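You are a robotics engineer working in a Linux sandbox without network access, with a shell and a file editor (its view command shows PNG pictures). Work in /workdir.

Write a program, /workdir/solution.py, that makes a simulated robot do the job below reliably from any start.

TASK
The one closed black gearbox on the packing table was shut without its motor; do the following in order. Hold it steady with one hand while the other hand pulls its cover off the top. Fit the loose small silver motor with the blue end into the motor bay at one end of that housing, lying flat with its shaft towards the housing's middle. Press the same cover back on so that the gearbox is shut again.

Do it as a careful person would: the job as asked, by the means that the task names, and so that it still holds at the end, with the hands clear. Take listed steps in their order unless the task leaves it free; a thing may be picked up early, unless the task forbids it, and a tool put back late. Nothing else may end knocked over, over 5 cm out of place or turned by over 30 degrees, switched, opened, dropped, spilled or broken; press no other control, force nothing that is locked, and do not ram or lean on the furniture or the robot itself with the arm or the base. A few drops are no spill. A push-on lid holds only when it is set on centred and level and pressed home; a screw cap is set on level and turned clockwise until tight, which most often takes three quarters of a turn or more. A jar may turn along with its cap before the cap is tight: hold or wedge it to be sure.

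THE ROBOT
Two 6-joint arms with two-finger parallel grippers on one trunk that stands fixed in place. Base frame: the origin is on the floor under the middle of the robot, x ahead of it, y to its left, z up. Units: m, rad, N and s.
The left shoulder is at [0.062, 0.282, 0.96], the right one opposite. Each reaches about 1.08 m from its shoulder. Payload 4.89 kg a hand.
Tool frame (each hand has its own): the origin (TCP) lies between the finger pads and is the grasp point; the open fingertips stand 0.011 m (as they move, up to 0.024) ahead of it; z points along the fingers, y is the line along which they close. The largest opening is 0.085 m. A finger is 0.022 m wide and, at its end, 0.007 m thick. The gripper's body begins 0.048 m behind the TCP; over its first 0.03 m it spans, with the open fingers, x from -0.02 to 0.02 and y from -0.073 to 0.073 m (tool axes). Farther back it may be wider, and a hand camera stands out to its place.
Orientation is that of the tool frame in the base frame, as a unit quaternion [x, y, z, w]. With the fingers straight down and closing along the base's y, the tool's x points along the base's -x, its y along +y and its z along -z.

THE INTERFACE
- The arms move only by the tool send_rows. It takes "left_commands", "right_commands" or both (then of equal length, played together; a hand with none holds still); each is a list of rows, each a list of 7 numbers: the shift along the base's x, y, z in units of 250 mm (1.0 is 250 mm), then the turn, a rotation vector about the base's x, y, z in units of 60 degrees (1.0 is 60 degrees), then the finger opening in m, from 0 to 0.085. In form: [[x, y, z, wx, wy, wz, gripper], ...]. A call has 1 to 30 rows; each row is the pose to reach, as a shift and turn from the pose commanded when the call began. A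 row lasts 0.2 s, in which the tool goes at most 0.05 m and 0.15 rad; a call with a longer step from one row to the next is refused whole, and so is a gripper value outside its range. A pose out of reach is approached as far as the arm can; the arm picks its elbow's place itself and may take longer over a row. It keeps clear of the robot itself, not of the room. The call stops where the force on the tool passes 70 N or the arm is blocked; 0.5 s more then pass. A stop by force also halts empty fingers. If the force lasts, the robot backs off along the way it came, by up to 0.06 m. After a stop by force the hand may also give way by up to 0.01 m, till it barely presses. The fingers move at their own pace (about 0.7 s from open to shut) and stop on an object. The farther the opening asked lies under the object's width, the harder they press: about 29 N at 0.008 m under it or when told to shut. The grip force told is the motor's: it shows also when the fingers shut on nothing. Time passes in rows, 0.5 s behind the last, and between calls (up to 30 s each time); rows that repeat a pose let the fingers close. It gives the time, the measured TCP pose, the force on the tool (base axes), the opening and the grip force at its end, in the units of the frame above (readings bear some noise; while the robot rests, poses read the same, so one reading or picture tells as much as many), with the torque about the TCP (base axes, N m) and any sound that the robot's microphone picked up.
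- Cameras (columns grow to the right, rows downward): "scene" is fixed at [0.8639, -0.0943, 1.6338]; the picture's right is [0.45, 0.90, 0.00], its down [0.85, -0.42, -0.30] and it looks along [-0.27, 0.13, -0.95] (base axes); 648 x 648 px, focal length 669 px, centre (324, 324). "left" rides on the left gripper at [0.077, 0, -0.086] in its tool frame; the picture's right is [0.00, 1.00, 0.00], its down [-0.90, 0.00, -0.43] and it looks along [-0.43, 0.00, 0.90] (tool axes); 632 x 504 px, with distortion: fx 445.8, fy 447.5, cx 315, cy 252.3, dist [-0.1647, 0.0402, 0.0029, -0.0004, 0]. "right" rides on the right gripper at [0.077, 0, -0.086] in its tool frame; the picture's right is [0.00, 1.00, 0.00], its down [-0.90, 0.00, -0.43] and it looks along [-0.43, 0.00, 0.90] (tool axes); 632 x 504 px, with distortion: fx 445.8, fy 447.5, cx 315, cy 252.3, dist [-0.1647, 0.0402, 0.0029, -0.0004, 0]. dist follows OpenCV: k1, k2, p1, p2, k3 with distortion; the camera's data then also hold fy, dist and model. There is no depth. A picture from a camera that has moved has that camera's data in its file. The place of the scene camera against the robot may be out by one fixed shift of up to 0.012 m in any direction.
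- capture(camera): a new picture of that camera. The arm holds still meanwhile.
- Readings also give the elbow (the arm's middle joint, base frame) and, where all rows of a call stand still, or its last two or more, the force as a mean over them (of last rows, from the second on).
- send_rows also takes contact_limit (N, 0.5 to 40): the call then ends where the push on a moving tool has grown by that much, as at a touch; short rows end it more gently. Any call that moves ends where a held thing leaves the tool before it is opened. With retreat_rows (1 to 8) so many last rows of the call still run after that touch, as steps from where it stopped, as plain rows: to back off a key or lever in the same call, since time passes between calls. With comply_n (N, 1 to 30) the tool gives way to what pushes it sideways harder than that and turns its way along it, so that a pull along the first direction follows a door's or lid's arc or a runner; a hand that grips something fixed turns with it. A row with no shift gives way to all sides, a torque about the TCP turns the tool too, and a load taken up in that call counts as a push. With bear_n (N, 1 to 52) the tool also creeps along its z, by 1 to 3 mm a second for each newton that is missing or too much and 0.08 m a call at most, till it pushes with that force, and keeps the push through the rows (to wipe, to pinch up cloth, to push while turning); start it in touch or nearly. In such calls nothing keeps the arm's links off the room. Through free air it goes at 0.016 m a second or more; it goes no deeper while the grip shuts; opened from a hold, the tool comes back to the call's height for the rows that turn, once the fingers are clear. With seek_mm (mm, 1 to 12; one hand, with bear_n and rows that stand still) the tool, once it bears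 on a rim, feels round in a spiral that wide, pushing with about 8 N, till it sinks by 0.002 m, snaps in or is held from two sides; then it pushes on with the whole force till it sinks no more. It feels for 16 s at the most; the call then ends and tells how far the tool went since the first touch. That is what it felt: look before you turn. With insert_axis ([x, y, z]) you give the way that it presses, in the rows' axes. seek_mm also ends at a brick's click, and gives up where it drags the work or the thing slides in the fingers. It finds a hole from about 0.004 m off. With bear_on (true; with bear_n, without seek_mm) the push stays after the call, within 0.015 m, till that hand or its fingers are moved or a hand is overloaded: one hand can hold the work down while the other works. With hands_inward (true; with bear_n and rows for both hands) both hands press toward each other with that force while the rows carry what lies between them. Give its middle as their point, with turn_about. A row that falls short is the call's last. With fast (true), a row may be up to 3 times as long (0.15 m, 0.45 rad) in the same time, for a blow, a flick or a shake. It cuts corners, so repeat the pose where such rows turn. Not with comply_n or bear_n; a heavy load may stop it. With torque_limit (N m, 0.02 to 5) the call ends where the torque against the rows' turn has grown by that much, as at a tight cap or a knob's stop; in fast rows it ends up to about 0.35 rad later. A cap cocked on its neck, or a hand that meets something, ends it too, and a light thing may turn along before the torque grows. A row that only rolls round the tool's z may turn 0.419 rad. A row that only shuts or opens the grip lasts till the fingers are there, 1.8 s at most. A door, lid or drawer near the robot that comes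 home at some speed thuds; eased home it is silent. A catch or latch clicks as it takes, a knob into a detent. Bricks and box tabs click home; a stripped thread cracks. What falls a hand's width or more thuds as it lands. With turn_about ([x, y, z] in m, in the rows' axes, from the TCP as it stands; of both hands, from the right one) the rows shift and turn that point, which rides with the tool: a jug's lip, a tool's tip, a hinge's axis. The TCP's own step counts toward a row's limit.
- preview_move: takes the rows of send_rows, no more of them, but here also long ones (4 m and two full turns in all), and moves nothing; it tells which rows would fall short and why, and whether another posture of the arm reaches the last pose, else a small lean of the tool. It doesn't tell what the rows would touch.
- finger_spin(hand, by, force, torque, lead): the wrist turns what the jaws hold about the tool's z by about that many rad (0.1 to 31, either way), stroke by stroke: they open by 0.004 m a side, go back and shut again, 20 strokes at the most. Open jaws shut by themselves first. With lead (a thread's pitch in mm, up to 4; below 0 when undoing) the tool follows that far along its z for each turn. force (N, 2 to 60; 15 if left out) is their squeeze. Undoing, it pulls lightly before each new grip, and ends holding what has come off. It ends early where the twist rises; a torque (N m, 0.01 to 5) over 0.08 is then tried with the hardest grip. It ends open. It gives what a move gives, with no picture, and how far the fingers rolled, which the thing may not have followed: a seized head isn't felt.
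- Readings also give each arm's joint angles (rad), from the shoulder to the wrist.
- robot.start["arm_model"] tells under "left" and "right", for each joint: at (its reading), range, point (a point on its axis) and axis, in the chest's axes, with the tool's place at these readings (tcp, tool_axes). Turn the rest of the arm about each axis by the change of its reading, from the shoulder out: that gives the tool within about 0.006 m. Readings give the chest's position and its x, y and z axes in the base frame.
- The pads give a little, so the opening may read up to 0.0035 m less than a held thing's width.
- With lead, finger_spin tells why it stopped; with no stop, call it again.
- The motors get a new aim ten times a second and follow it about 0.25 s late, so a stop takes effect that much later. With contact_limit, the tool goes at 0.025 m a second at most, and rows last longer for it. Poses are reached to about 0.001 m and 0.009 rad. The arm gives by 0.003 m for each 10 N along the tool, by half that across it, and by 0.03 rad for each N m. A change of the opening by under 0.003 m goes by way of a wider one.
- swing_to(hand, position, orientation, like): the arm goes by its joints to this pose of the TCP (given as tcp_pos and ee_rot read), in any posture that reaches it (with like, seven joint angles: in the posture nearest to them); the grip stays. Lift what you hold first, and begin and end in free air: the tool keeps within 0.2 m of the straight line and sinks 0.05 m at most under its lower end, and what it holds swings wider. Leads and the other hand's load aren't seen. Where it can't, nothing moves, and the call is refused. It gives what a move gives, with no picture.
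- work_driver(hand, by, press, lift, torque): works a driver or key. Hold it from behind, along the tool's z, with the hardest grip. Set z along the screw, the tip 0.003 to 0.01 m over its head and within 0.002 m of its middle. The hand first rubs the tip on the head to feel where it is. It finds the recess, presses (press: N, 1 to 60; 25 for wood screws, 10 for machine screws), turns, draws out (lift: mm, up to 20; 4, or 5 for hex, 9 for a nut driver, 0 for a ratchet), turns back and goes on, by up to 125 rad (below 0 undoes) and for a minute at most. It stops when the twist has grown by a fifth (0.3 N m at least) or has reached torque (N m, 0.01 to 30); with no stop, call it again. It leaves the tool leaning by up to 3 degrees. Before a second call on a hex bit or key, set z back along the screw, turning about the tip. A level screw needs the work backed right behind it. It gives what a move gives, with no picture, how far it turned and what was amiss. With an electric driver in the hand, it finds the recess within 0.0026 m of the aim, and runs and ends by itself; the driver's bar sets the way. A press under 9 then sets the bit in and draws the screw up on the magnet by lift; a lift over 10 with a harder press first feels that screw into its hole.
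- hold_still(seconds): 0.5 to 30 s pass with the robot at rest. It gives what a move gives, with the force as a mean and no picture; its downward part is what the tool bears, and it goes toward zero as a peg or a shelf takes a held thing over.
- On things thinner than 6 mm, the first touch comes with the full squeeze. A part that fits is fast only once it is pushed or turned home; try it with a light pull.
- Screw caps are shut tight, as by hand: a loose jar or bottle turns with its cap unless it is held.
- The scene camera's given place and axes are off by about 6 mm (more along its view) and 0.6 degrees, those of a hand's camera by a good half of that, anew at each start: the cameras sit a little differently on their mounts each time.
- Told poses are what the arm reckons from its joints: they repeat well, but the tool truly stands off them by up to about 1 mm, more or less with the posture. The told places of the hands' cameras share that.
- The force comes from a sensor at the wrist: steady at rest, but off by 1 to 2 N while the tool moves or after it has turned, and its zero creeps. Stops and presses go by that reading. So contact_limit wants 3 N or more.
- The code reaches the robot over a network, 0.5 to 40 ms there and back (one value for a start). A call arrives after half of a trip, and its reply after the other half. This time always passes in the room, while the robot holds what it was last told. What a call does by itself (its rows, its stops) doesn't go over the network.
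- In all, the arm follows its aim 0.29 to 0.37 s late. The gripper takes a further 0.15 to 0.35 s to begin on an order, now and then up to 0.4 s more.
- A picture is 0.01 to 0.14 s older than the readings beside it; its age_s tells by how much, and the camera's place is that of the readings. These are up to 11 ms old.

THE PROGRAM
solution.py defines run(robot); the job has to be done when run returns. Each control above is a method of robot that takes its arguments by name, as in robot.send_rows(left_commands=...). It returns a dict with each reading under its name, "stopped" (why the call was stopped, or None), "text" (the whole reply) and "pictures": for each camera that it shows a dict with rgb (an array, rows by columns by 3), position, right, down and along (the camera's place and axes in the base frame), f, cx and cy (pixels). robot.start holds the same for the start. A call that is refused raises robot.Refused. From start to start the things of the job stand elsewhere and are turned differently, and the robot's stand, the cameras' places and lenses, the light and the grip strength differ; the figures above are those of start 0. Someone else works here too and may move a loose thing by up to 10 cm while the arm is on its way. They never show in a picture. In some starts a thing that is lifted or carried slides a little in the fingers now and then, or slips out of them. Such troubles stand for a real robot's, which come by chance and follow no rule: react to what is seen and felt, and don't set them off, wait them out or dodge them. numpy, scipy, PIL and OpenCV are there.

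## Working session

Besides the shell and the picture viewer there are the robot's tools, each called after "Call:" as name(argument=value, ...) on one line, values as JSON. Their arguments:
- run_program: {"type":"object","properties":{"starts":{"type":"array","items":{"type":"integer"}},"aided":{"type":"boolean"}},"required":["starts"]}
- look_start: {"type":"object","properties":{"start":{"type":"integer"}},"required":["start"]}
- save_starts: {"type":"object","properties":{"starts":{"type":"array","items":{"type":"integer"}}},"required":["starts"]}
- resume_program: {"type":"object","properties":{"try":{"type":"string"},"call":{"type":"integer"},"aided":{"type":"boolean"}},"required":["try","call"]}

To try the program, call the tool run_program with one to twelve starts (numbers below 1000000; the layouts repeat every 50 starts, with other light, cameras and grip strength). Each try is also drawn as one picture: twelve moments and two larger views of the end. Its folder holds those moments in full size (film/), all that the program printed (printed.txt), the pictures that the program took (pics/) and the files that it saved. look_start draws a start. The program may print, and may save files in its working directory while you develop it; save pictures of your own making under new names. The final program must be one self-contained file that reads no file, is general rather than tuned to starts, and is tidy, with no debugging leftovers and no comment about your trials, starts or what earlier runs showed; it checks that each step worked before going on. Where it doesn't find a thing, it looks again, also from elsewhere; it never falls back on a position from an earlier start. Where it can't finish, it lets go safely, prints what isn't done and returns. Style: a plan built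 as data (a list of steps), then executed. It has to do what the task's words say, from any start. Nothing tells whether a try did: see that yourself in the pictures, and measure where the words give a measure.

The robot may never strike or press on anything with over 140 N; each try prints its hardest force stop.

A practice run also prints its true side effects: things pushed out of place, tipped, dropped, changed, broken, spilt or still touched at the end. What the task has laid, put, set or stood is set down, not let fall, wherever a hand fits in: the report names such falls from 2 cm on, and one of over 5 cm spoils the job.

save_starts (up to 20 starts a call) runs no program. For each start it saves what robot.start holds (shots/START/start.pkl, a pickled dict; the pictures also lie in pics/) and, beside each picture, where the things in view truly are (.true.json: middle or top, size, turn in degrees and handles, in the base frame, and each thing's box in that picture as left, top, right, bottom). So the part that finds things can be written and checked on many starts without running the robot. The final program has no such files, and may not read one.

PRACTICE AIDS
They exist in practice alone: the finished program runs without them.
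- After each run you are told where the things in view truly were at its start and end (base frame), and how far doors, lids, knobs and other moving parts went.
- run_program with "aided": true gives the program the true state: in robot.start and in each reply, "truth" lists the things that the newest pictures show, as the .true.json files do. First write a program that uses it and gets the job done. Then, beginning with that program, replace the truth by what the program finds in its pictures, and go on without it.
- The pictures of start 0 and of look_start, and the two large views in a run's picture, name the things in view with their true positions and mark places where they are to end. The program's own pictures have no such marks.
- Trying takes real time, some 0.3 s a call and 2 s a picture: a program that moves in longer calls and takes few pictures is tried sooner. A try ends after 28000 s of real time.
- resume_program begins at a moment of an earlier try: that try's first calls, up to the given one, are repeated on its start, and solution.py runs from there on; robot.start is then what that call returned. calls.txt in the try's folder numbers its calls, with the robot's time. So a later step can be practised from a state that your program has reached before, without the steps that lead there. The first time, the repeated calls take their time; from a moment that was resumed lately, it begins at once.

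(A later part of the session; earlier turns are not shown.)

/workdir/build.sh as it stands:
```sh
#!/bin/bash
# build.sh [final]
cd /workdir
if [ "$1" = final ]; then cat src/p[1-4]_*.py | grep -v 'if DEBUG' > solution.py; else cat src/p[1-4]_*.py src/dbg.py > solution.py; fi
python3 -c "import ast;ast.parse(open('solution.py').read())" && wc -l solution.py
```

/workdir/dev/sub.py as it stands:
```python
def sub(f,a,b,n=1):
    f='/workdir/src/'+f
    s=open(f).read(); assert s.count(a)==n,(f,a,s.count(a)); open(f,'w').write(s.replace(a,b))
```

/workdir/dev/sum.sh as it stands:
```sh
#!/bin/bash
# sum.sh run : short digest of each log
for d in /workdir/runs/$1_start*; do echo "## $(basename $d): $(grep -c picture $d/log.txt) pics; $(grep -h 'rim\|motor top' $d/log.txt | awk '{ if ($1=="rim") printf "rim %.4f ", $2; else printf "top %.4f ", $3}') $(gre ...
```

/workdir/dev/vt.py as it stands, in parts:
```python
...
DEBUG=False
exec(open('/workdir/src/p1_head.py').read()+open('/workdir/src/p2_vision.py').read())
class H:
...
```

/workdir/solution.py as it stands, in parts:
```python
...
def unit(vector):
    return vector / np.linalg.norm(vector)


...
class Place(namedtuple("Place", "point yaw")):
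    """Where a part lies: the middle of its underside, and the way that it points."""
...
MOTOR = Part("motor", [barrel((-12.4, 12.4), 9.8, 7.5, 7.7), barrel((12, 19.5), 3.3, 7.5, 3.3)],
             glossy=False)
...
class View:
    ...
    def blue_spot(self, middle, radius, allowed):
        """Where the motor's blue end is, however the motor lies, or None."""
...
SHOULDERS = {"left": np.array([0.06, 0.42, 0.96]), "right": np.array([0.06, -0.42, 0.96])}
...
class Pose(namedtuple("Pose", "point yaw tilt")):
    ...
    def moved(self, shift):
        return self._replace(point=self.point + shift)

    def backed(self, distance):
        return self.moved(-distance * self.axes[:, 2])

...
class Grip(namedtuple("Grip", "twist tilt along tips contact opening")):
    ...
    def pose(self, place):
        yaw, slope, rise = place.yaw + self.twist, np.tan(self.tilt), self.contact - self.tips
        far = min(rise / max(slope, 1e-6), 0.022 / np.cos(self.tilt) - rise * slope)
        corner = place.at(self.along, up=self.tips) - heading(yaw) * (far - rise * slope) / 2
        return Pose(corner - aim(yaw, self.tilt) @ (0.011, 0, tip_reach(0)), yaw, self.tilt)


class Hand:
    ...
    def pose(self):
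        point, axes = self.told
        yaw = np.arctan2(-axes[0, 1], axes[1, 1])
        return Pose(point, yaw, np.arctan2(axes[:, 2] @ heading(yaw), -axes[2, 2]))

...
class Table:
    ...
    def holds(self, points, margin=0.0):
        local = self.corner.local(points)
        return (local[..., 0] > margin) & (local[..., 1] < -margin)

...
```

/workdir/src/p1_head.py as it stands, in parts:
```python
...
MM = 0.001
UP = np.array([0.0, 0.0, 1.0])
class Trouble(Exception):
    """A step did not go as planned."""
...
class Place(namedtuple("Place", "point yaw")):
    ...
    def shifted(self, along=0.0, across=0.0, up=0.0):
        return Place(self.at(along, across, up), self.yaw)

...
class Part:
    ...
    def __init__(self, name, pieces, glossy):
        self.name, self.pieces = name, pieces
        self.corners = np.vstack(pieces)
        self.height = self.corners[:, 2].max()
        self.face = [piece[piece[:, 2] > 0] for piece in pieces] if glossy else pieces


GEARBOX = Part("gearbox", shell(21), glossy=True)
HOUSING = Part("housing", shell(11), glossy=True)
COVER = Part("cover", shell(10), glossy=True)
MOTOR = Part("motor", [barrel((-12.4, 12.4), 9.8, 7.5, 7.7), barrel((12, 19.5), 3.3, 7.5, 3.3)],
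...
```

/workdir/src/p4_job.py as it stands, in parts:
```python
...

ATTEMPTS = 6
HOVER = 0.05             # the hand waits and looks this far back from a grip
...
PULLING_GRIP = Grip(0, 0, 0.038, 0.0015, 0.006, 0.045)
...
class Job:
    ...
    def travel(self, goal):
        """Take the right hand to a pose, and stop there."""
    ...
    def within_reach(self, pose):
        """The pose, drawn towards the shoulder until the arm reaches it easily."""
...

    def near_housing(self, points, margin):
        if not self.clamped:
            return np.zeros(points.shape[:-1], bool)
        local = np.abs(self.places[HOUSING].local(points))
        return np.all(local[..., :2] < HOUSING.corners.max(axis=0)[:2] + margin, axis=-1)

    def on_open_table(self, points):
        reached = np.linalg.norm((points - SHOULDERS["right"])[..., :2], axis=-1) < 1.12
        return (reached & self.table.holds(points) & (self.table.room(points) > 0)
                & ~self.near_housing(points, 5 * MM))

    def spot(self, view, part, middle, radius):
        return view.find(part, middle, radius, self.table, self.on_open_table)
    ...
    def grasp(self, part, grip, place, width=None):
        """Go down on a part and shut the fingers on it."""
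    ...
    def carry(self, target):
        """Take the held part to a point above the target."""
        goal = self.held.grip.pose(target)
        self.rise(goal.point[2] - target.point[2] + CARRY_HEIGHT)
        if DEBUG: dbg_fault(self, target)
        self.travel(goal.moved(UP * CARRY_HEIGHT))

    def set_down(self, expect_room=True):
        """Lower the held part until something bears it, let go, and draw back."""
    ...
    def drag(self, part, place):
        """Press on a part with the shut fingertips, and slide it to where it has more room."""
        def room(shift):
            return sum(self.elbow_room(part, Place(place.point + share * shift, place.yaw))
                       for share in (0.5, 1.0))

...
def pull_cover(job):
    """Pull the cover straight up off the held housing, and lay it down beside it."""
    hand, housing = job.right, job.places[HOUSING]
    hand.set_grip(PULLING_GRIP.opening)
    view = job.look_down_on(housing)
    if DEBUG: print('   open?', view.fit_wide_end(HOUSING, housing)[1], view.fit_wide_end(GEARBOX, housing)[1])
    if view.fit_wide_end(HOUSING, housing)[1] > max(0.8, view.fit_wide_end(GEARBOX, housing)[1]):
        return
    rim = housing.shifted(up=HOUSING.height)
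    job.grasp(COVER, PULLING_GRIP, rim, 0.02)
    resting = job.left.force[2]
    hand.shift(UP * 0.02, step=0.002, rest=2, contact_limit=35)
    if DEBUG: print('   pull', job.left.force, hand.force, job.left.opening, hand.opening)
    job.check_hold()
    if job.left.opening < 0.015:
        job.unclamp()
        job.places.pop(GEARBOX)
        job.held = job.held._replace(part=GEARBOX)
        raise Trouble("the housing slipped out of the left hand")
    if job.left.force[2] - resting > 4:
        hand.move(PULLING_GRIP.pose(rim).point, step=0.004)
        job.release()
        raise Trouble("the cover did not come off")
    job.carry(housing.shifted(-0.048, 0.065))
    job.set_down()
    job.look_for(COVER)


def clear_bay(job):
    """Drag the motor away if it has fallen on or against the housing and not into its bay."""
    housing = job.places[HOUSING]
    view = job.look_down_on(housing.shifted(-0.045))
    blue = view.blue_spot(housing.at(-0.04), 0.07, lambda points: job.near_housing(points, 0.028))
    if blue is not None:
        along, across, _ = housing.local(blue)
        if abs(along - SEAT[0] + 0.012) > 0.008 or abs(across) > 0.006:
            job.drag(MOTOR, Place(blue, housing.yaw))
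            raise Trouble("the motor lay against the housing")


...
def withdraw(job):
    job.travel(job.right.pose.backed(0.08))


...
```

Call:
run_program(starts=[259,207], aided=true)

```text
start 259: the program ran to its end; ended at 406 s after 262 calls; force stops 0; side effects: housing shut was pushed out of place; picture: runs/026_start259/film.png
truly, at the start (base frame, m): closed gearbox middle [0.723, -0.016, 0.765], turned 45.0 degrees; toy motor middle [0.673, 0.143, 0.768], turned 45.0 degrees; motor bay top [0.696, -0.044, 0.762], turned 45.0 degrees; top left spares cabinet drawer middle [0.896, 0.183, 1.008], slid to 0.0 (shut 0.0, open 0.125); second left spares cabinet drawer middle [0.896, 0.183, 0.935], slid to 0.0 (shut 0.0, open 0.125); gearbox cover middle [0.723, -0.016, 0.776], turned 45.0 degrees; third left spares cabinet drawer middle [0.896, 0.183, 0.862], slid to 0.0 (shut 0.0, open 0.125); bottom left spares cabinet drawer middle [0.896, 0.183, 0.789], slid to 0.0 (shut 0.0, open 0.125); top second spares cabinet drawer middle [0.965, 0.114, 1.008], slid to 0.0 (shut 0.0, open 0.125); second second spares cabinet drawer middle [0.965, 0.114, 0.935], slid to 0.0 (shut 0.0, open 0.125)
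truly, at the end (base frame, m): closed gearbox middle [0.571, 0.256, 0.765], turned 134.0 degrees; toy motor middle [0.657, 0.192, 0.768], turned 131.0 degrees; motor bay top [0.598, 0.228, 0.762], turned 134.0 degrees; gearbox cover middle [0.557, 0.176, 0.765], turned 134.0 degrees; third left spares cabinet drawer middle [0.896, 0.183, 0.862], slid to 0.0 (shut 0.0, open 0.125); bottom left spares cabinet drawer middle [0.896, 0.183, 0.789], slid to 0.0 (shut 0.0, open 0.125); second left spares cabinet drawer middle [0.896, 0.183, 0.935], slid to 0.0 (shut 0.0, open 0.125); top left spares cabinet drawer middle [0.896, 0.183, 1.008], slid to 0.0 (shut 0.0, open 0.125); third second spares cabinet drawer middle [0.965, 0.114, 0.862], slid to 0.0 (shut 0.0, open 0.125); bottom second spares cabinet drawer middle [0.965, 0.114, 0.789], slid to 0.0 (shut 0.0, open 0.125); second second spares cabinet drawer middle [0.965, 0.114, 0.935], slid to 0.0 (shut 0.0, open 0.125); top second spares cabinet drawer middle [0.965, 0.114, 1.008], slid to 0.0 (shut 0.0, open 0.125); toothed rack middle [1.005, 0.016, 0.775], turned -29.0 degrees; third third spares cabinet drawer middle [1.033, 0.046, 0.862], slid to 0.0 (shut 0.0, open 0.125); bottom third spares cabinet drawer middle [1.033, 0.046, 0.789], slid to 0.0 (shut 0.0, open 0.125); second third spares cabinet drawer middle [1.033, 0.046, 0.935], slid to 0.0 (shut 0.0, open 0.125)
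truly, parts that move: top left spares cabinet drawer slides from 0 (shut) to 125 (open) mm: 0 at the start, 0 to 0 on the way, 0 at the end; second left spares cabinet drawer slides from 0 (shut) to 125 (open) mm: 0 at the start, 0 to 0 on the way, 0 at the end; third left spares cabinet drawer slides from 0 (shut) to 125 (open) mm: 0 at the start, 0 to 0 on the way, 0 at the end; bottom left spares cabinet drawer slides from 0 (shut) to 125 (open) mm: 0 at the start, 0 to 0 on the way, 0 at the end; top second spares cabinet drawer slides from 0 (shut) to 125 (open) mm: 0 at the start, 0 to 0 on the way, 0 at the end; second second spares cabinet drawer slides from 0 (shut) to 125 (open) mm: 0 at the start, 0 to 0 on the way, 0 at the end; third second spares cabinet drawer slides from 0 (shut) to 125 (open) mm: 0 at the start, 0 to 0 on the way, 0 at the end; bottom second spares cabinet drawer slides from 0 (shut) to 125 (open) mm: 0 at the start, 0 to 0 on the way, 0 at the end
Could not put the motor into its bay: the motor slipped out of the fingers.
Could not put the motor into its bay: the motor did not lie flat on the table.
Could not clear the motor bay: the motor lay against the housing.
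Could not clear the motor bay: the motor lay against the housing.
Could not clear the motor bay: the motor lay against the housing.
Could not clear the motor bay: the motor lay against the housing.
Could not clear the motor bay: the motor lay against the housing.
Could not put the motor into its bay: the motor slipped out of the fingers.
Could not put the motor into its bay: the motor slipped out of the fingers.
Could not clear the motor bay: the motor lay against the housing.
Not done: clear the motor bay, put the motor into its bay, seat the motor, press the cover back on, put the gearbox back, withdraw the hand.

start 207: the program ran to its end; ended at 295 s after 191 calls; force stops 0; side effects: none; picture: runs/026_start207/film.png
truly, at the start (base frame, m): closed gearbox middle [0.791, -0.013, 0.765], turned 45.0 degrees; toy motor middle [0.707, 0.225, 0.768], turned 175.0 degrees; motor bay top [0.763, -0.04, 0.762], turned 45.0 degrees; top left spares cabinet drawer middle [0.932, 0.218, 1.008], slid to 0.0 (shut 0.0, open 0.125); second left spares cabinet drawer middle [0.932, 0.218, 0.935], slid to 0.0 (shut 0.0, open 0.125); third left spares cabinet drawer middle [0.932, 0.218, 0.862], slid to 0.0 (shut 0.0, open 0.125); bottom left spares cabinet drawer middle [0.932, 0.218, 0.789], slid to 0.0 (shut 0.0, open 0.125); top second spares cabinet drawer middle [1.0, 0.149, 1.008], slid to 0.0 (shut 0.0, open 0.125); second second spares cabinet drawer middle [1.0, 0.149, 0.935], slid to 0.0 (shut 0.0, open 0.125); gearbox cover middle [0.791, -0.013, 0.776], turned 45.0 degrees; third second spares cabinet drawer middle [1.0, 0.149, 0.862], slid to 0.0 (shut 0.0, open 0.125); bottom second spares cabinet drawer middle [1.0, 0.149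, 0.789], slid to 0.0 (shut 0.0, open 0.125)
truly, at the end (base frame, m): closed gearbox middle [0.795, -0.009, 0.765], turned 46.0 degrees; toy motor middle [0.769, -0.036, 0.77], turned 46.0 degrees; motor bay top [0.767, -0.037, 0.762], turned 46.0 degrees; gearbox cover middle [0.795, -0.009, 0.776], turned 46.0 degrees; second second spares cabinet drawer middle [1.0, 0.149, 0.935], slid to 0.0 (shut 0.0, open 0.125); third second spares cabinet drawer middle [1.0, 0.149, 0.862], slid to 0.0 (shut 0.0, open 0.125); second left spares cabinet drawer middle [0.932, 0.218, 0.935], slid to 0.0 (shut 0.0, open 0.125); third left spares cabinet drawer middle [0.932, 0.218, 0.862], slid to 0.0 (shut 0.0, open 0.125); top second spares cabinet drawer middle [1.0, 0.149, 1.008], slid to 0.0 (shut 0.0, open 0.125); top left spares cabinet drawer middle [0.932, 0.218, 1.008], slid to 0.0 (shut 0.0, open 0.125); bottom second spares cabinet drawer middle [1.0, 0.149, 0.789], slid to 0.0 (shut 0.0, open 0.125); third third spares cabinet drawer middle [1.069, 0.081, 0.862], slid to 0.0 (shut 0.0, open 0.125); bottom left spares cabinet drawer middle [0.932, 0.218, 0.789], slid to 0.0 (shut 0.0, open 0.125); bottom third spares cabinet drawer middle [1.069, 0.081, 0.789], slid to 0.0 (shut 0.0, open 0.125); third right spares cabinet drawer middle [1.137, 0.012, 0.862], slid to 0.0 (shut 0.0, open 0.125); bottom right spares cabinet drawer middle [1.137, 0.012, 0.789], slid to 0.0 (shut 0.0, open 0.125)
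truly, parts that move: top left spares cabinet drawer slides from 0 (shut) to 125 (open) mm: 0 at the start, 0 to 0 on the way, 0 at the end; second left spares cabinet drawer slides from 0 (shut) to 125 (open) mm: 0 at the start, 0 to 0 on the way, 0 at the end; third left spares cabinet drawer slides from 0 (shut) to 125 (open) mm: 0 at the start, 0 to 0 on the way, 0 at the end; bottom left spares cabinet drawer slides from 0 (shut) to 125 (open) mm: 0 at the start, 0 to 0 on the way, 0 at the end; top second spares cabinet drawer slides from 0 (shut) to 125 (open) mm: 0 at the start, 0 to 0 on the way, 0 at the end; second second spares cabinet drawer slides from 0 (shut) to 125 (open) mm: 0 at the start, 0 to 0 on the way, 0 at the end; third second spares cabinet drawer slides from 0 (shut) to 125 (open) mm: 0 at the start, 0 to 0 on the way, 0 at the end; bottom second spares cabinet drawer slides from 0 (shut) to 125 (open) mm: 0 at the start, 0 to 0 on the way, 0 at the end
Could not put the motor into its bay: the motor slipped out of the fingers.
Could not put the motor into its bay: the motor slipped out of the fingers.
The motor is fitted and the gearbox is shut.
```

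```bash
cd /workdir && dev/sum.sh 026 | sed "s/('arbox'[^)]*), //; s/, ('cover'.*//" | cut -c1-200; grep -n '>>' runs/026_start259/log.txt | grep -v CONTACT | head -8 | cut -c1-260
```

```text
## 026_start207: 30 pics; top 0.0191 top 0.0170  p0.5  t3.1  7 grasps
   TRUTH dropped motor_near row 3 of 8 [('motor', [0.639, 0.206, 0.768], 137.0, 0, [0.76, 0.775])
Could not put the motor into its bay: the motor slipped out of the fingers.
   TRUTH dropped motor_near row 1 of 5 [('motor', [0.61, 0.235, 0.771], 136.0, 6, [0.761, 0.78])
Could not put the motor into its bay: the motor slipped out of the fingers.
## 026_start259: 47 pics;    5 grasps
   TRUTH dropped motor_near row 11 of 16 [('motor', [0.606, 0.219, 0.771], 137.0, 10, [0.761, 0.782])
Could not put the motor into its bay: the motor slipped out of the fingers.
   drag motor True [0.6191 0.2151 0.8032] [0.1 0.2 0.6] [ 0.025  -0.0433  0.    ]
   dragged [0.6441 0.1722 0.784 ] [-0.8  1.4  3.9]
   TRUTH after drag [('motor', [0.61, 0.215, 0.773], 134.0, 21, [0.76, 0.786])
Could not put the motor into its bay: the motor did not lie flat on the table.
   drag motor True [0.6206 0.2036 0.803 ] [ 0.1 -0.2  0.2] [ 0.0433 -0.025   0.    ]
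   dragged [0.663  0.1795 0.7839] [-3.6  3.2  7.2]
   TRUTH after drag [('motor', [0.613, 0.212, 0.771], 134.0, 15, [0.76, 0.783])
Could not clear the motor bay: the motor lay against the housing.
   drag motor True [0.6223 0.2003 0.802 ] [ 0.2 -0.1  0.1] [ 0.0433 -0.025   0.    ]
   dragged [0.6649 0.175  0.784 ] [-3.2  0.   6.1]
   TRUTH after drag [('motor', [0.614, 0.211, 0.771], 134.0, 13, [0.76, 0.782])
Could not clear the motor bay: the motor lay against the housing.
   drag motor True [0.6254 0.2008 0.8018] [0.3 0.  0.4] [ 0.0433 -0.025   0.    ]
   dragged [0.6683 0.1759 0.7839] [-1.8 -0.6  5.3]
   TRUTH after drag [('motor', [0.617, 0.208, 0.77], 134.0, 11, [0.76, 0.781])
Could not clear the motor bay: the motor lay against the housing.
   drag motor True [0.6266 0.1971 0.8015] [-0.2  0.3  0.6] [ 0.0433 -0.025   0.    ]
   dragged [0.6696 0.1719 0.7838] [-2.2 -0.3  4.1]
   TRUTH after drag [('motor', [0.622, 0.207, 0.768], 131.0, 0, [0.76, 0.775])
Could not clear the motor bay: the motor lay against the housing.
   drag motor True [0.6302 0.1973 0.7992] [0.5 0.  0.8] [ 0.0433 -0.025   0.    ]
   dragged [0.6729 0.1726 0.799 ] [-1.8  2.   7.1]
   TRUTH after drag [('motor', [0.659, 0.187, 0.768], 131.0, 0, [0.76, 0.775])
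Could not clear the motor bay: the motor lay against the housing.
   TRUTH dropped motor_near row 0 of 6 [('motor', [0.641, 0.197, 0.768], 136.0, 0, [0.76, 0.775])
Could not put the motor into its bay: the motor slipped out of the fingers.
   TRUTH dropped motor_near row 0 of 5 [('motor', [0.622, 0.21, 0.768], 131.0, 0, [0.76, 0.775])
Could not put the motor into its bay: the motor slipped out of the fingers.
   drag motor True [0.6301 0.1997 0.7992] [0.2 0.1 1.1] [ 0.0433 -0.025   0.    ]
   dragged [0.6731 0.1748 0.7995] [-2.2  0.1  6.7]
   TRUTH after drag [('motor', [0.657, 0.192, 0.768], 131.0, 0, [0.76, 0.775])
Could not clear the motor bay: the motor lay against the housing.
Not done: clear the motor bay, put the motor into its bay, seat the motor, press the cover back on, put the gearbox back, withdraw the hand.
40:   >> 113.0 right heard: pop [0.5448 0.2826 0.8162] 0.0199
```

```bash
cd /workdir && python3 - <<'EOF'
import sys; sys.path.insert(0,'dev')
from sub import sub
sub('p4_job.py','''            job.drag(MOTOR, Place(blue, housing.yaw))
''','''            job.drag(MOTOR, Place(blue + 0.01 * unit(housing.point - blue), housing.yaw))
''')
sub('p4_job.py','ATTEMPTS = 6','ATTEMPTS = 8')
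EOF
./build.sh && echo "CHAOS = dict(motor_near=3)" >> solution.py; grep -c 'unit(housing.point - blue)' solution.py
```

```text
1423 solution.py
1
```

Call:
run_program(starts=[259,313], aided=true)

```text
start 259: the program ran to its end; ended at 233 s after 156 calls; force stops 0; side effects: none; picture: runs/027_start259/film.png
truly, at the start (base frame, m): closed gearbox middle [0.723, -0.016, 0.765], turned 45.0 degrees; toy motor middle [0.673, 0.143, 0.768], turned 45.0 degrees; motor bay top [0.696, -0.044, 0.762], turned 45.0 degrees; top left spares cabinet drawer middle [0.896, 0.183, 1.008], slid to 0.0 (shut 0.0, open 0.125); second left spares cabinet drawer middle [0.896, 0.183, 0.935], slid to 0.0 (shut 0.0, open 0.125); gearbox cover middle [0.723, -0.016, 0.776], turned 45.0 degrees; third left spares cabinet drawer middle [0.896, 0.183, 0.862], slid to 0.0 (shut 0.0, open 0.125); bottom left spares cabinet drawer middle [0.896, 0.183, 0.789], slid to 0.0 (shut 0.0, open 0.125); top second spares cabinet drawer middle [0.965, 0.114, 1.008], slid to 0.0 (shut 0.0, open 0.125); second second spares cabinet drawer middle [0.965, 0.114, 0.935], slid to 0.0 (shut 0.0, open 0.125)
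truly, at the end (base frame, m): closed gearbox middle [0.727, -0.014, 0.765], turned 45.0 degrees; toy motor middle [0.7, -0.041, 0.77], turned 44.0 degrees; motor bay top [0.699, -0.041, 0.762], turned 45.0 degrees; gearbox cover middle [0.727, -0.014, 0.776], turned 45.0 degrees; second left spares cabinet drawer middle [0.896, 0.183, 0.935], slid to 0.0 (shut 0.0, open 0.125); third left spares cabinet drawer middle [0.896, 0.183, 0.862], slid to 0.0 (shut 0.0, open 0.125); second second spares cabinet drawer middle [0.965, 0.114, 0.935], slid to 0.0 (shut 0.0, open 0.125); top left spares cabinet drawer middle [0.896, 0.183, 1.008], slid to 0.0 (shut 0.0, open 0.125); third second spares cabinet drawer middle [0.965, 0.114, 0.862], slid to 0.0 (shut 0.0, open 0.125); top second spares cabinet drawer middle [0.965, 0.114, 1.008], slid to 0.0 (shut 0.0, open 0.125); bottom left spares cabinet drawer middle [0.896, 0.183, 0.789], slid to 0.0 (shut 0.0, open 0.125); bottom second spares cabinet drawer middle [0.965, 0.114, 0.789], slid to 0.0 (shut 0.0, open 0.125); second third spares cabinet drawer middle [1.033, 0.046, 0.935], slid to 0.0 (shut 0.0, open 0.125); third third spares cabinet drawer middle [1.033, 0.046, 0.862], slid to 0.0 (shut 0.0, open 0.125); bottom third spares cabinet drawer middle [1.033, 0.046, 0.789], slid to 0.0 (shut 0.0, open 0.125); toothed rack middle [1.033, 0.039, 0.775], turned -52.0 degrees
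truly, parts that move: top left spares cabinet drawer slides from 0 (shut) to 125 (open) mm: 0 at the start, 0 to 0 on the way, 0 at the end; second left spares cabinet drawer slides from 0 (shut) to 125 (open) mm: 0 at the start, 0 to 0 on the way, 0 at the end; third left spares cabinet drawer slides from 0 (shut) to 125 (open) mm: 0 at the start, 0 to 0 on the way, 0 at the end; bottom left spares cabinet drawer slides from 0 (shut) to 125 (open) mm: 0 at the start, 0 to 0 on the way, 0 at the end; top second spares cabinet drawer slides from 0 (shut) to 125 (open) mm: 0 at the start, 0 to 0 on the way, 0 at the end; second second spares cabinet drawer slides from 0 (shut) to 125 (open) mm: 0 at the start, 0 to 0 on the way, 0 at the end; third second spares cabinet drawer slides from 0 (shut) to 125 (open) mm: 0 at the start, 0 to 0 on the way, 0 at the end; bottom second spares cabinet drawer slides from 0 (shut) to 125 (open) mm: 0 at the start, 0 to 0 on the way, 0 at the end
Could not put the motor into its bay: the motor slipped out of the fingers.
The motor is fitted and the gearbox is shut.

start 313: the program ran to its end; ended at 366 s after 247 calls; force stops 0; side effects: none; picture: runs/027_start313/film.png
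truly, at the start (base frame, m): closed gearbox middle [0.94, -0.162, 0.765], turned 45.0 degrees; toy motor middle [0.869, 0.007, 0.768], turned -24.0 degrees; motor bay top [0.912, -0.189, 0.762], turned 45.0 degrees; top left spares cabinet drawer middle [0.931, 0.218, 1.008], slid to 0.0 (shut 0.0, open 0.125); second left spares cabinet drawer middle [0.931, 0.218, 0.935], slid to 0.0 (shut 0.0, open 0.125); third left spares cabinet drawer middle [0.931, 0.218, 0.862], slid to 0.0 (shut 0.0, open 0.125)
truly, at the end (base frame, m): closed gearbox middle [0.939, -0.16, 0.765], turned 45.0 degrees; toy motor middle [0.913, -0.186, 0.77], turned 45.0 degrees; motor bay top [0.912, -0.187, 0.762], turned 45.0 degrees; gearbox cover middle [0.939, -0.16, 0.776], turned 45.0 degrees; third right spares cabinet drawer middle [1.137, 0.013, 0.862], slid to 0.0 (shut 0.0, open 0.125); bottom right spares cabinet drawer middle [1.137, 0.013, 0.789], slid to 0.0 (shut 0.0, open 0.125); third third spares cabinet drawer middle [1.069, 0.081, 0.862], slid to 0.0 (shut 0.0, open 0.125); second right spares cabinet drawer middle [1.137, 0.013, 0.935], slid to 0.0 (shut 0.0, open 0.125); bottom third spares cabinet drawer middle [1.069, 0.081, 0.789], slid to 0.0 (shut 0.0, open 0.125); second third spares cabinet drawer middle [1.069, 0.081, 0.935], slid to 0.0 (shut 0.0, open 0.125); top right spares cabinet drawer middle [1.137, 0.013, 1.008], slid to 0.0 (shut 0.0, open 0.125); third second spares cabinet drawer middle [1.0, 0.15, 0.862], slid to 0.0 (shut 0.0, open 0.125); top third spares cabinet drawer middle [1.069, 0.081, 1.008], slid to 0.0 (shut 0.0, open 0.125); bottom second spares cabinet drawer middle [1.0, 0.15, 0.789], slid to 0.0 (shut 0.0, open 0.125);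 second second spares cabinet drawer middle [1.0, 0.15, 0.935], slid to 0.0 (shut 0.0, open 0.125); top second spares cabinet drawer middle [1.0, 0.15, 1.008], slid to 0.0 (shut 0.0, open 0.125)
truly, parts that move: top left spares cabinet drawer slides from 0 (shut) to 125 (open) mm: 0 at the start, 0 to 0 on the way, 0 at the end; second left spares cabinet drawer slides from 0 (shut) to 125 (open) mm: 0 at the start, 0 to 0 on the way, 0 at the end; third left spares cabinet drawer slides from 0 (shut) to 125 (open) mm: 0 at the start, 0 to 0 on the way, 0 at the end; bottom left spares cabinet drawer slides from 0 (shut) to 125 (open) mm: 0 at the start, 0 to 0 on the way, 0 at the end; second second spares cabinet drawer slides from 0 (shut) to 125 (open) mm: 0 at the start, 0 to 0 on the way, 0 at the end; top second spares cabinet drawer slides from 0 (shut) to 125 (open) mm: 0 at the start, 0 to 0 on the way, 0 at the end; third second spares cabinet drawer slides from 0 (shut) to 125 (open) mm: 0 at the start, 0 to 0 on the way, 0 at the end; bottom second spares cabinet drawer slides from 0 (shut) to 125 (open) mm: 0 at the start, 0 to 0 on the way, 0 at the end
Could not bring the gearbox to the holding hand: the gearbox slipped out of the fingers.
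Could not pull the cover off: something lies where the cover was to go.
Could not put the motor into its bay: the motor slipped out of the fingers.
Could not put the motor into its bay: the motor slipped out of the fingers.
Could not withdraw the hand: there is no free way for the right hand.
Could not withdraw the hand: there is no free way for the right hand.
Could not withdraw the hand: there is no free way for the right hand.
Could not withdraw the hand: there is no free way for the right hand.
Could not withdraw the hand: there is no free way for the right hand.
Could not withdraw the hand: there is no free way for the right hand.
Could not withdraw the hand: there is no free way for the right hand.
Could not withdraw the hand: there is no free way for the right hand.
Not done: withdraw the hand.
```

```bash
cd /workdir && grep -v 'cand\|picture\|slide' runs/027_start313/log.txt | sed -n '12,200p' | sed "s/('arbox'[^)]*), //" | cut -c1-210 | head -110
```

```text
== clear the work site 50.7
== bring the gearbox to the holding hand 50.7
   place gearbox [ 0.9377 -0.162   0.7599] 44.7 err [-1.7  1.6] -0.3 tilt 0 z 0.765
   grasp gearbox [ 0.     0.14  -0.01   0.003  0.012  0.05 ] 0.026 err [-0.0006  0.0001  0.0007]
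   carry gearbox
   >> 70.3 right stopped in row 9 (right hand): the held thing left the tool; the commanded pose is now the measured one [ 0.8064 -0.0199  0.8135] 0.0
Could not bring the gearbox to the holding hand: the gearbox slipped out of the fingers.
== clear the work site 70.3
== bring the gearbox to the holding hand 74.9
   place gearbox [ 0.8901 -0.1026  0.7599] 45.7 err [-1.   0.2] -0.3 tilt 0 z 0.765
   place gearbox [ 0.889  -0.1014  0.7599] 45.7 err [-1.   1.8] -0.3 tilt 0 z 0.765
   grasp gearbox [ 0.     0.    -0.01   0.003  0.012  0.05 ] 0.026 err [0.0006 0.0007 0.0002]
   carry gearbox
   >> 118.5 right stopped in row 6 (right hand): CONTACT's line [0.5827 0.257  0.7869] 0.026
   down gearbox 0.3
   place gearbox [0.5778 0.2621 0.7599] 134.8 err [-3.3 -0.6] -0.2 tilt 0 z 0.765
== hold the housing 121.8
   measure gearbox 0.99
   place gearbox [0.5752 0.2639 0.7599] 134.9 err [-0.2 -0.1] -0.1 tilt 0 z 0.765
   measure gearbox 1.0
   place gearbox [0.5753 0.2641 0.7599] 134.8 err [-0.2 -0.3] -0.2 tilt 0 z 0.765
== pull the cover off 133.6
   open? 0.5909090909090909 1.0
   grasp cover [0.    0.    0.038 0.002 0.006 0.045] 0.0199 err [ 0.0003  0.0002 -0.0001]
   >> 151.0 right heard: pop [0.5497 0.2924 0.816 ] 0.0199
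   pull [ 0.9  1.1 -0.7] [-0.3  0.2  0.5] 0.0199 0.0199
   carry cover
   >> 153.8 right stopped in row 4 (right hand): CONTACT's line [0.5373 0.2117 0.8044] 0.0199
   down cover 19.3
Could not pull the cover off: something lies where the cover was to go.
== clear the work site 153.8
   carry cover
   >> 159.2 right stopped in row 5 (right hand): CONTACT's line [0.5483 0.2912 0.8129] 0.0199
   down cover 27.8
   place motor [0.8673 0.0062 0.7599] 336.4 err [ 3.1 -1.4] 0.4 tilt 0 z 0.768
== bring the gearbox to the holding hand 167.9
== hold the housing 167.9
== pull the cover off 167.9
   open? 0.5909090909090909 1.0
   grasp cover [0.    0.    0.038 0.002 0.006 0.045] 0.0199 err [-0.0004  0.0001  0.    ]
   pull [-0.5 -0.4 -0.5] [-0.5  0.7 -0.3] 0.0199 0.0199
   carry cover
   >> 193.8 right stopped in row 6 (right hand): CONTACT's line [0.5358 0.2115 0.7841] 0.0199
   down cover -1.0
   place cover [0.5628 0.1841 0.7599] 134.6 err [0.3 0.1] -0.4 tilt 0 z 0.765
== clear the motor bay 197.1
   blue 0.0 [0.5815 0.2717 0.7719]
== put the motor into its bay 199.0
   measure housing 1.0
   place housing [0.5752 0.2638 0.7599] 134.5 err [-0.2 -0. ] -0.5 tilt 0 z 0.766
   place motor [0.8633 0.0093 0.7599] 335.6 err [-1.8 -0.2] -0.4 tilt 0 z 0.768
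   grasp motor [0.    0.    0.002 0.006 0.008 0.04 ] 0.0196 err [-0.0001  0.0003 -0.0001]
   carry motor
   TRUTH dropped motor_near row 20 of 27 [('motor', [0.643, 0.205, 0.768], 111.0, 0, [0.76, 0.775]), ('cover', [0.563, 0.184, 0.765], 135.0, 0, [0.76, 0.77])]
Could not put the motor into its bay: the motor slipped out of the fingers.
== clear the motor bay 229.1
   blue 0.0 [0.6322 0.2013 0.7719]
== put the motor into its bay 234.3
   measure housing 1.0
   place housing [0.5753 0.2637 0.7599] 134.4 err [-0.4  0. ] -0.6 tilt 0 z 0.766
   place motor [0.6438 0.2027 0.7599] 110.5 err [1.9 0. ] -0.5 tilt 0 z 0.768
   place motor [0.6439 0.2017 0.7599] 110.8 err [0.9 0.3] -0.2 tilt 0 z 0.768
   grasp motor [0.    0.    0.002 0.006 0.008 0.04 ] 0.0196 err [0.0003 0.0002 0.    ]
   carry motor
   TRUTH dropped motor_near row 3 of 7 [('motor', [0.604, 0.234, 0.771], 134.0, 6, [0.761, 0.78]), ('cover', [0.563, 0.184, 0.765], 135.0, 0, [0.76, 0.77])]
Could not put the motor into its bay: the motor slipped out of the fingers.
== clear the motor bay 255.6
   blue 0.67 [0.6112 0.2261 0.7719]
== put the motor into its bay 260.7
   measure housing 0.91
   place housing [0.5748 0.2642 0.7599] 134.4 err [0.3 0. ] -0.6 tilt 0 z 0.766
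== seat the motor 262.1
   measure housing 0.9
   place housing [0.5747 0.2643 0.7599] 134.4 err [0.4 0. ] -0.6 tilt 0 z 0.766
   >> 270.4 right stopped in row 9 (right hand): CONTACT's line [0.6047 0.2345 0.803 ] 0.0
   motor top 0.01940000000000003
   >> 287.3 right stopped in row 12 (right hand): CONTACT's lin [0.6046 0.2343 0.8008] 0.0
   motor top 0.017199999999999938
== press the cover back on 288.3
   measure housing 1.0
   place housing [0.5751 0.264  0.7599] 134.4 err [-0.1 -0.1] -0.6 tilt 0 z 0.766
   place cover [0.5631 0.1839 0.7599] 134.6 err [-0.1 -0. ] -0.4 tilt 0 z 0.765
   grasp cover [0.    0.    0.    0.002 0.006 0.047] 0.026 err [ 0.0003 -0.0004 -0.0005]
   carry cover
   held [ 0.4  0.1  0.4 -0.5  0.1] 1.0
   >> 314.3 right heard: snap [0.5757 0.2643 0.7954] 0.026
   press 0.5 [ 0.8  0.1 -0.3] [-0.9 -4.6 12.5]
   tug 5.7 [ 0.5 -1.2 -5.8]
== put the gearbox back 320.4
   place gearbox [0.5776 0.2615 0.7599] 134.3 err [-3.7 -0.1] -0.7 tilt 0 z 0.765
   grasp gearbox [ 0.     0.    -0.01   0.003  0.012  0.05 ] 0.026 err [-0.     -0.0003  0.0002]
   carry gearbox
   >> 344.5 right stopped in row 5 (right hand): CONTACT's line [ 0.93   -0.1691  0.7886] 0.026
   down gearbox 2.0
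   place gearbox [ 0.9376 -0.1599  0.7599] 44.8 err [-0.9  1. ] -0.2 tilt 0 z 0.765
== withdraw the hand 347.8
Could not withdraw the hand: there is no free way for the right hand.
== withdraw the hand 347.8
Could not withdraw the hand: there is no free way for the right hand.
== withdraw the hand 350.6
Could not withdraw the hand: there is no free way for the right hand.
== withdraw the hand 352.9
Could not withdraw the hand: there is no free way for the right hand.
== withdraw the hand 355.2
Could not withdraw the hand: there is no free way for the right hand.
== withdraw the hand 357.5
Could not withdraw the hand: there is no free way for the right hand.
== withdraw the hand 359.8
Could not withdraw the hand: there is no free way for the right hand.
== withdraw the hand 362.0
```

```bash
cd /workdir && python3 - <<'EOF'
import sys; sys.path.insert(0,'dev')
from sub import sub
sub('p1_head.py','''        self.face = [piece[piece[:, 2] > 0] for piece in pieces] if glossy else pieces
''','''        self.face = [piece[piece[:, 2] > 0] for piece in pieces] if glossy else pieces

    def near(self, place, points, margin):
        """Which points lie, seen from above, within a margin of the part at this place."""
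        return np.all(np.abs(place.local(points)[..., :2]) < self.corners.max(axis=0)[:2] + margin, axis=-1)
''')
sub('p4_job.py','''    def near_housing(self, points, margin):
        if not self.clamped:
            return np.zeros(points.shape[:-1], bool)
        local = np.abs(self.places[HOUSING].local(points))
        return np.all(local[..., :2] < HOUSING.corners.max(axis=0)[:2] + margin, axis=-1)

    def on_open_table(self, points):
        reached = np.linalg.norm((points - SHOULDERS["right"])[..., :2], axis=-1) < 1.12
        return (reached & self.table.holds(points) & (self.table.room(points) > 0)
                & ~self.near_housing(points, 5 * MM))
''','''    def on_open_table(self, points):
        reached = np.linalg.norm((points - SHOULDERS["right"])[..., :2], axis=-1) < 1.12
        if self.clamped:
            reached &= ~HOUSING.near(self.places[HOUSING], points, 5 * MM)
        return reached & self.table.holds(points) & (self.table.room(points) > 0)
''')
sub('p4_job.py','lambda points: job.near_housing(points, 0.028))','lambda points: HOUSING.near(housing, points, 0.028))')
sub('p4_job.py','''    rim = housing.shifted(up=HOUSING.height)
    job.grasp(COVER, PULLING_GRIP, rim, 0.02)
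''','''    rim, aside = housing.shifted(up=HOUSING.height), housing.shifted(-0.048, 0.065)
    if view.blue_spot(aside.point, 0.09, lambda points: COVER.near(aside, points, 0.02)) is not None:
        job.places.pop(MOTOR, None)
        raise Trouble("the motor lies where the cover has to go")
    job.grasp(COVER, PULLING_GRIP, rim, 0.02)
''')
sub('p4_job.py','''    job.carry(housing.shifted(-0.048, 0.065))
    job.set_down()
''','''    job.carry(aside)
    job.set_down(expect_room=False)
''')
sub('p4_job.py','''    job.travel(job.right.pose.backed(0.08))''','''    job.travel(job.within_reach(job.right.pose.moved(UP * 0.08)))''')
EOF
./build.sh; grep -n "near_housing" solution.py; tail -2 solution.py
```

```text
1425 solution.py
    dbg_truth(job, 'dropped %s row %d of %d' % (key, k, len(poses)))
    job.check_hold()
```

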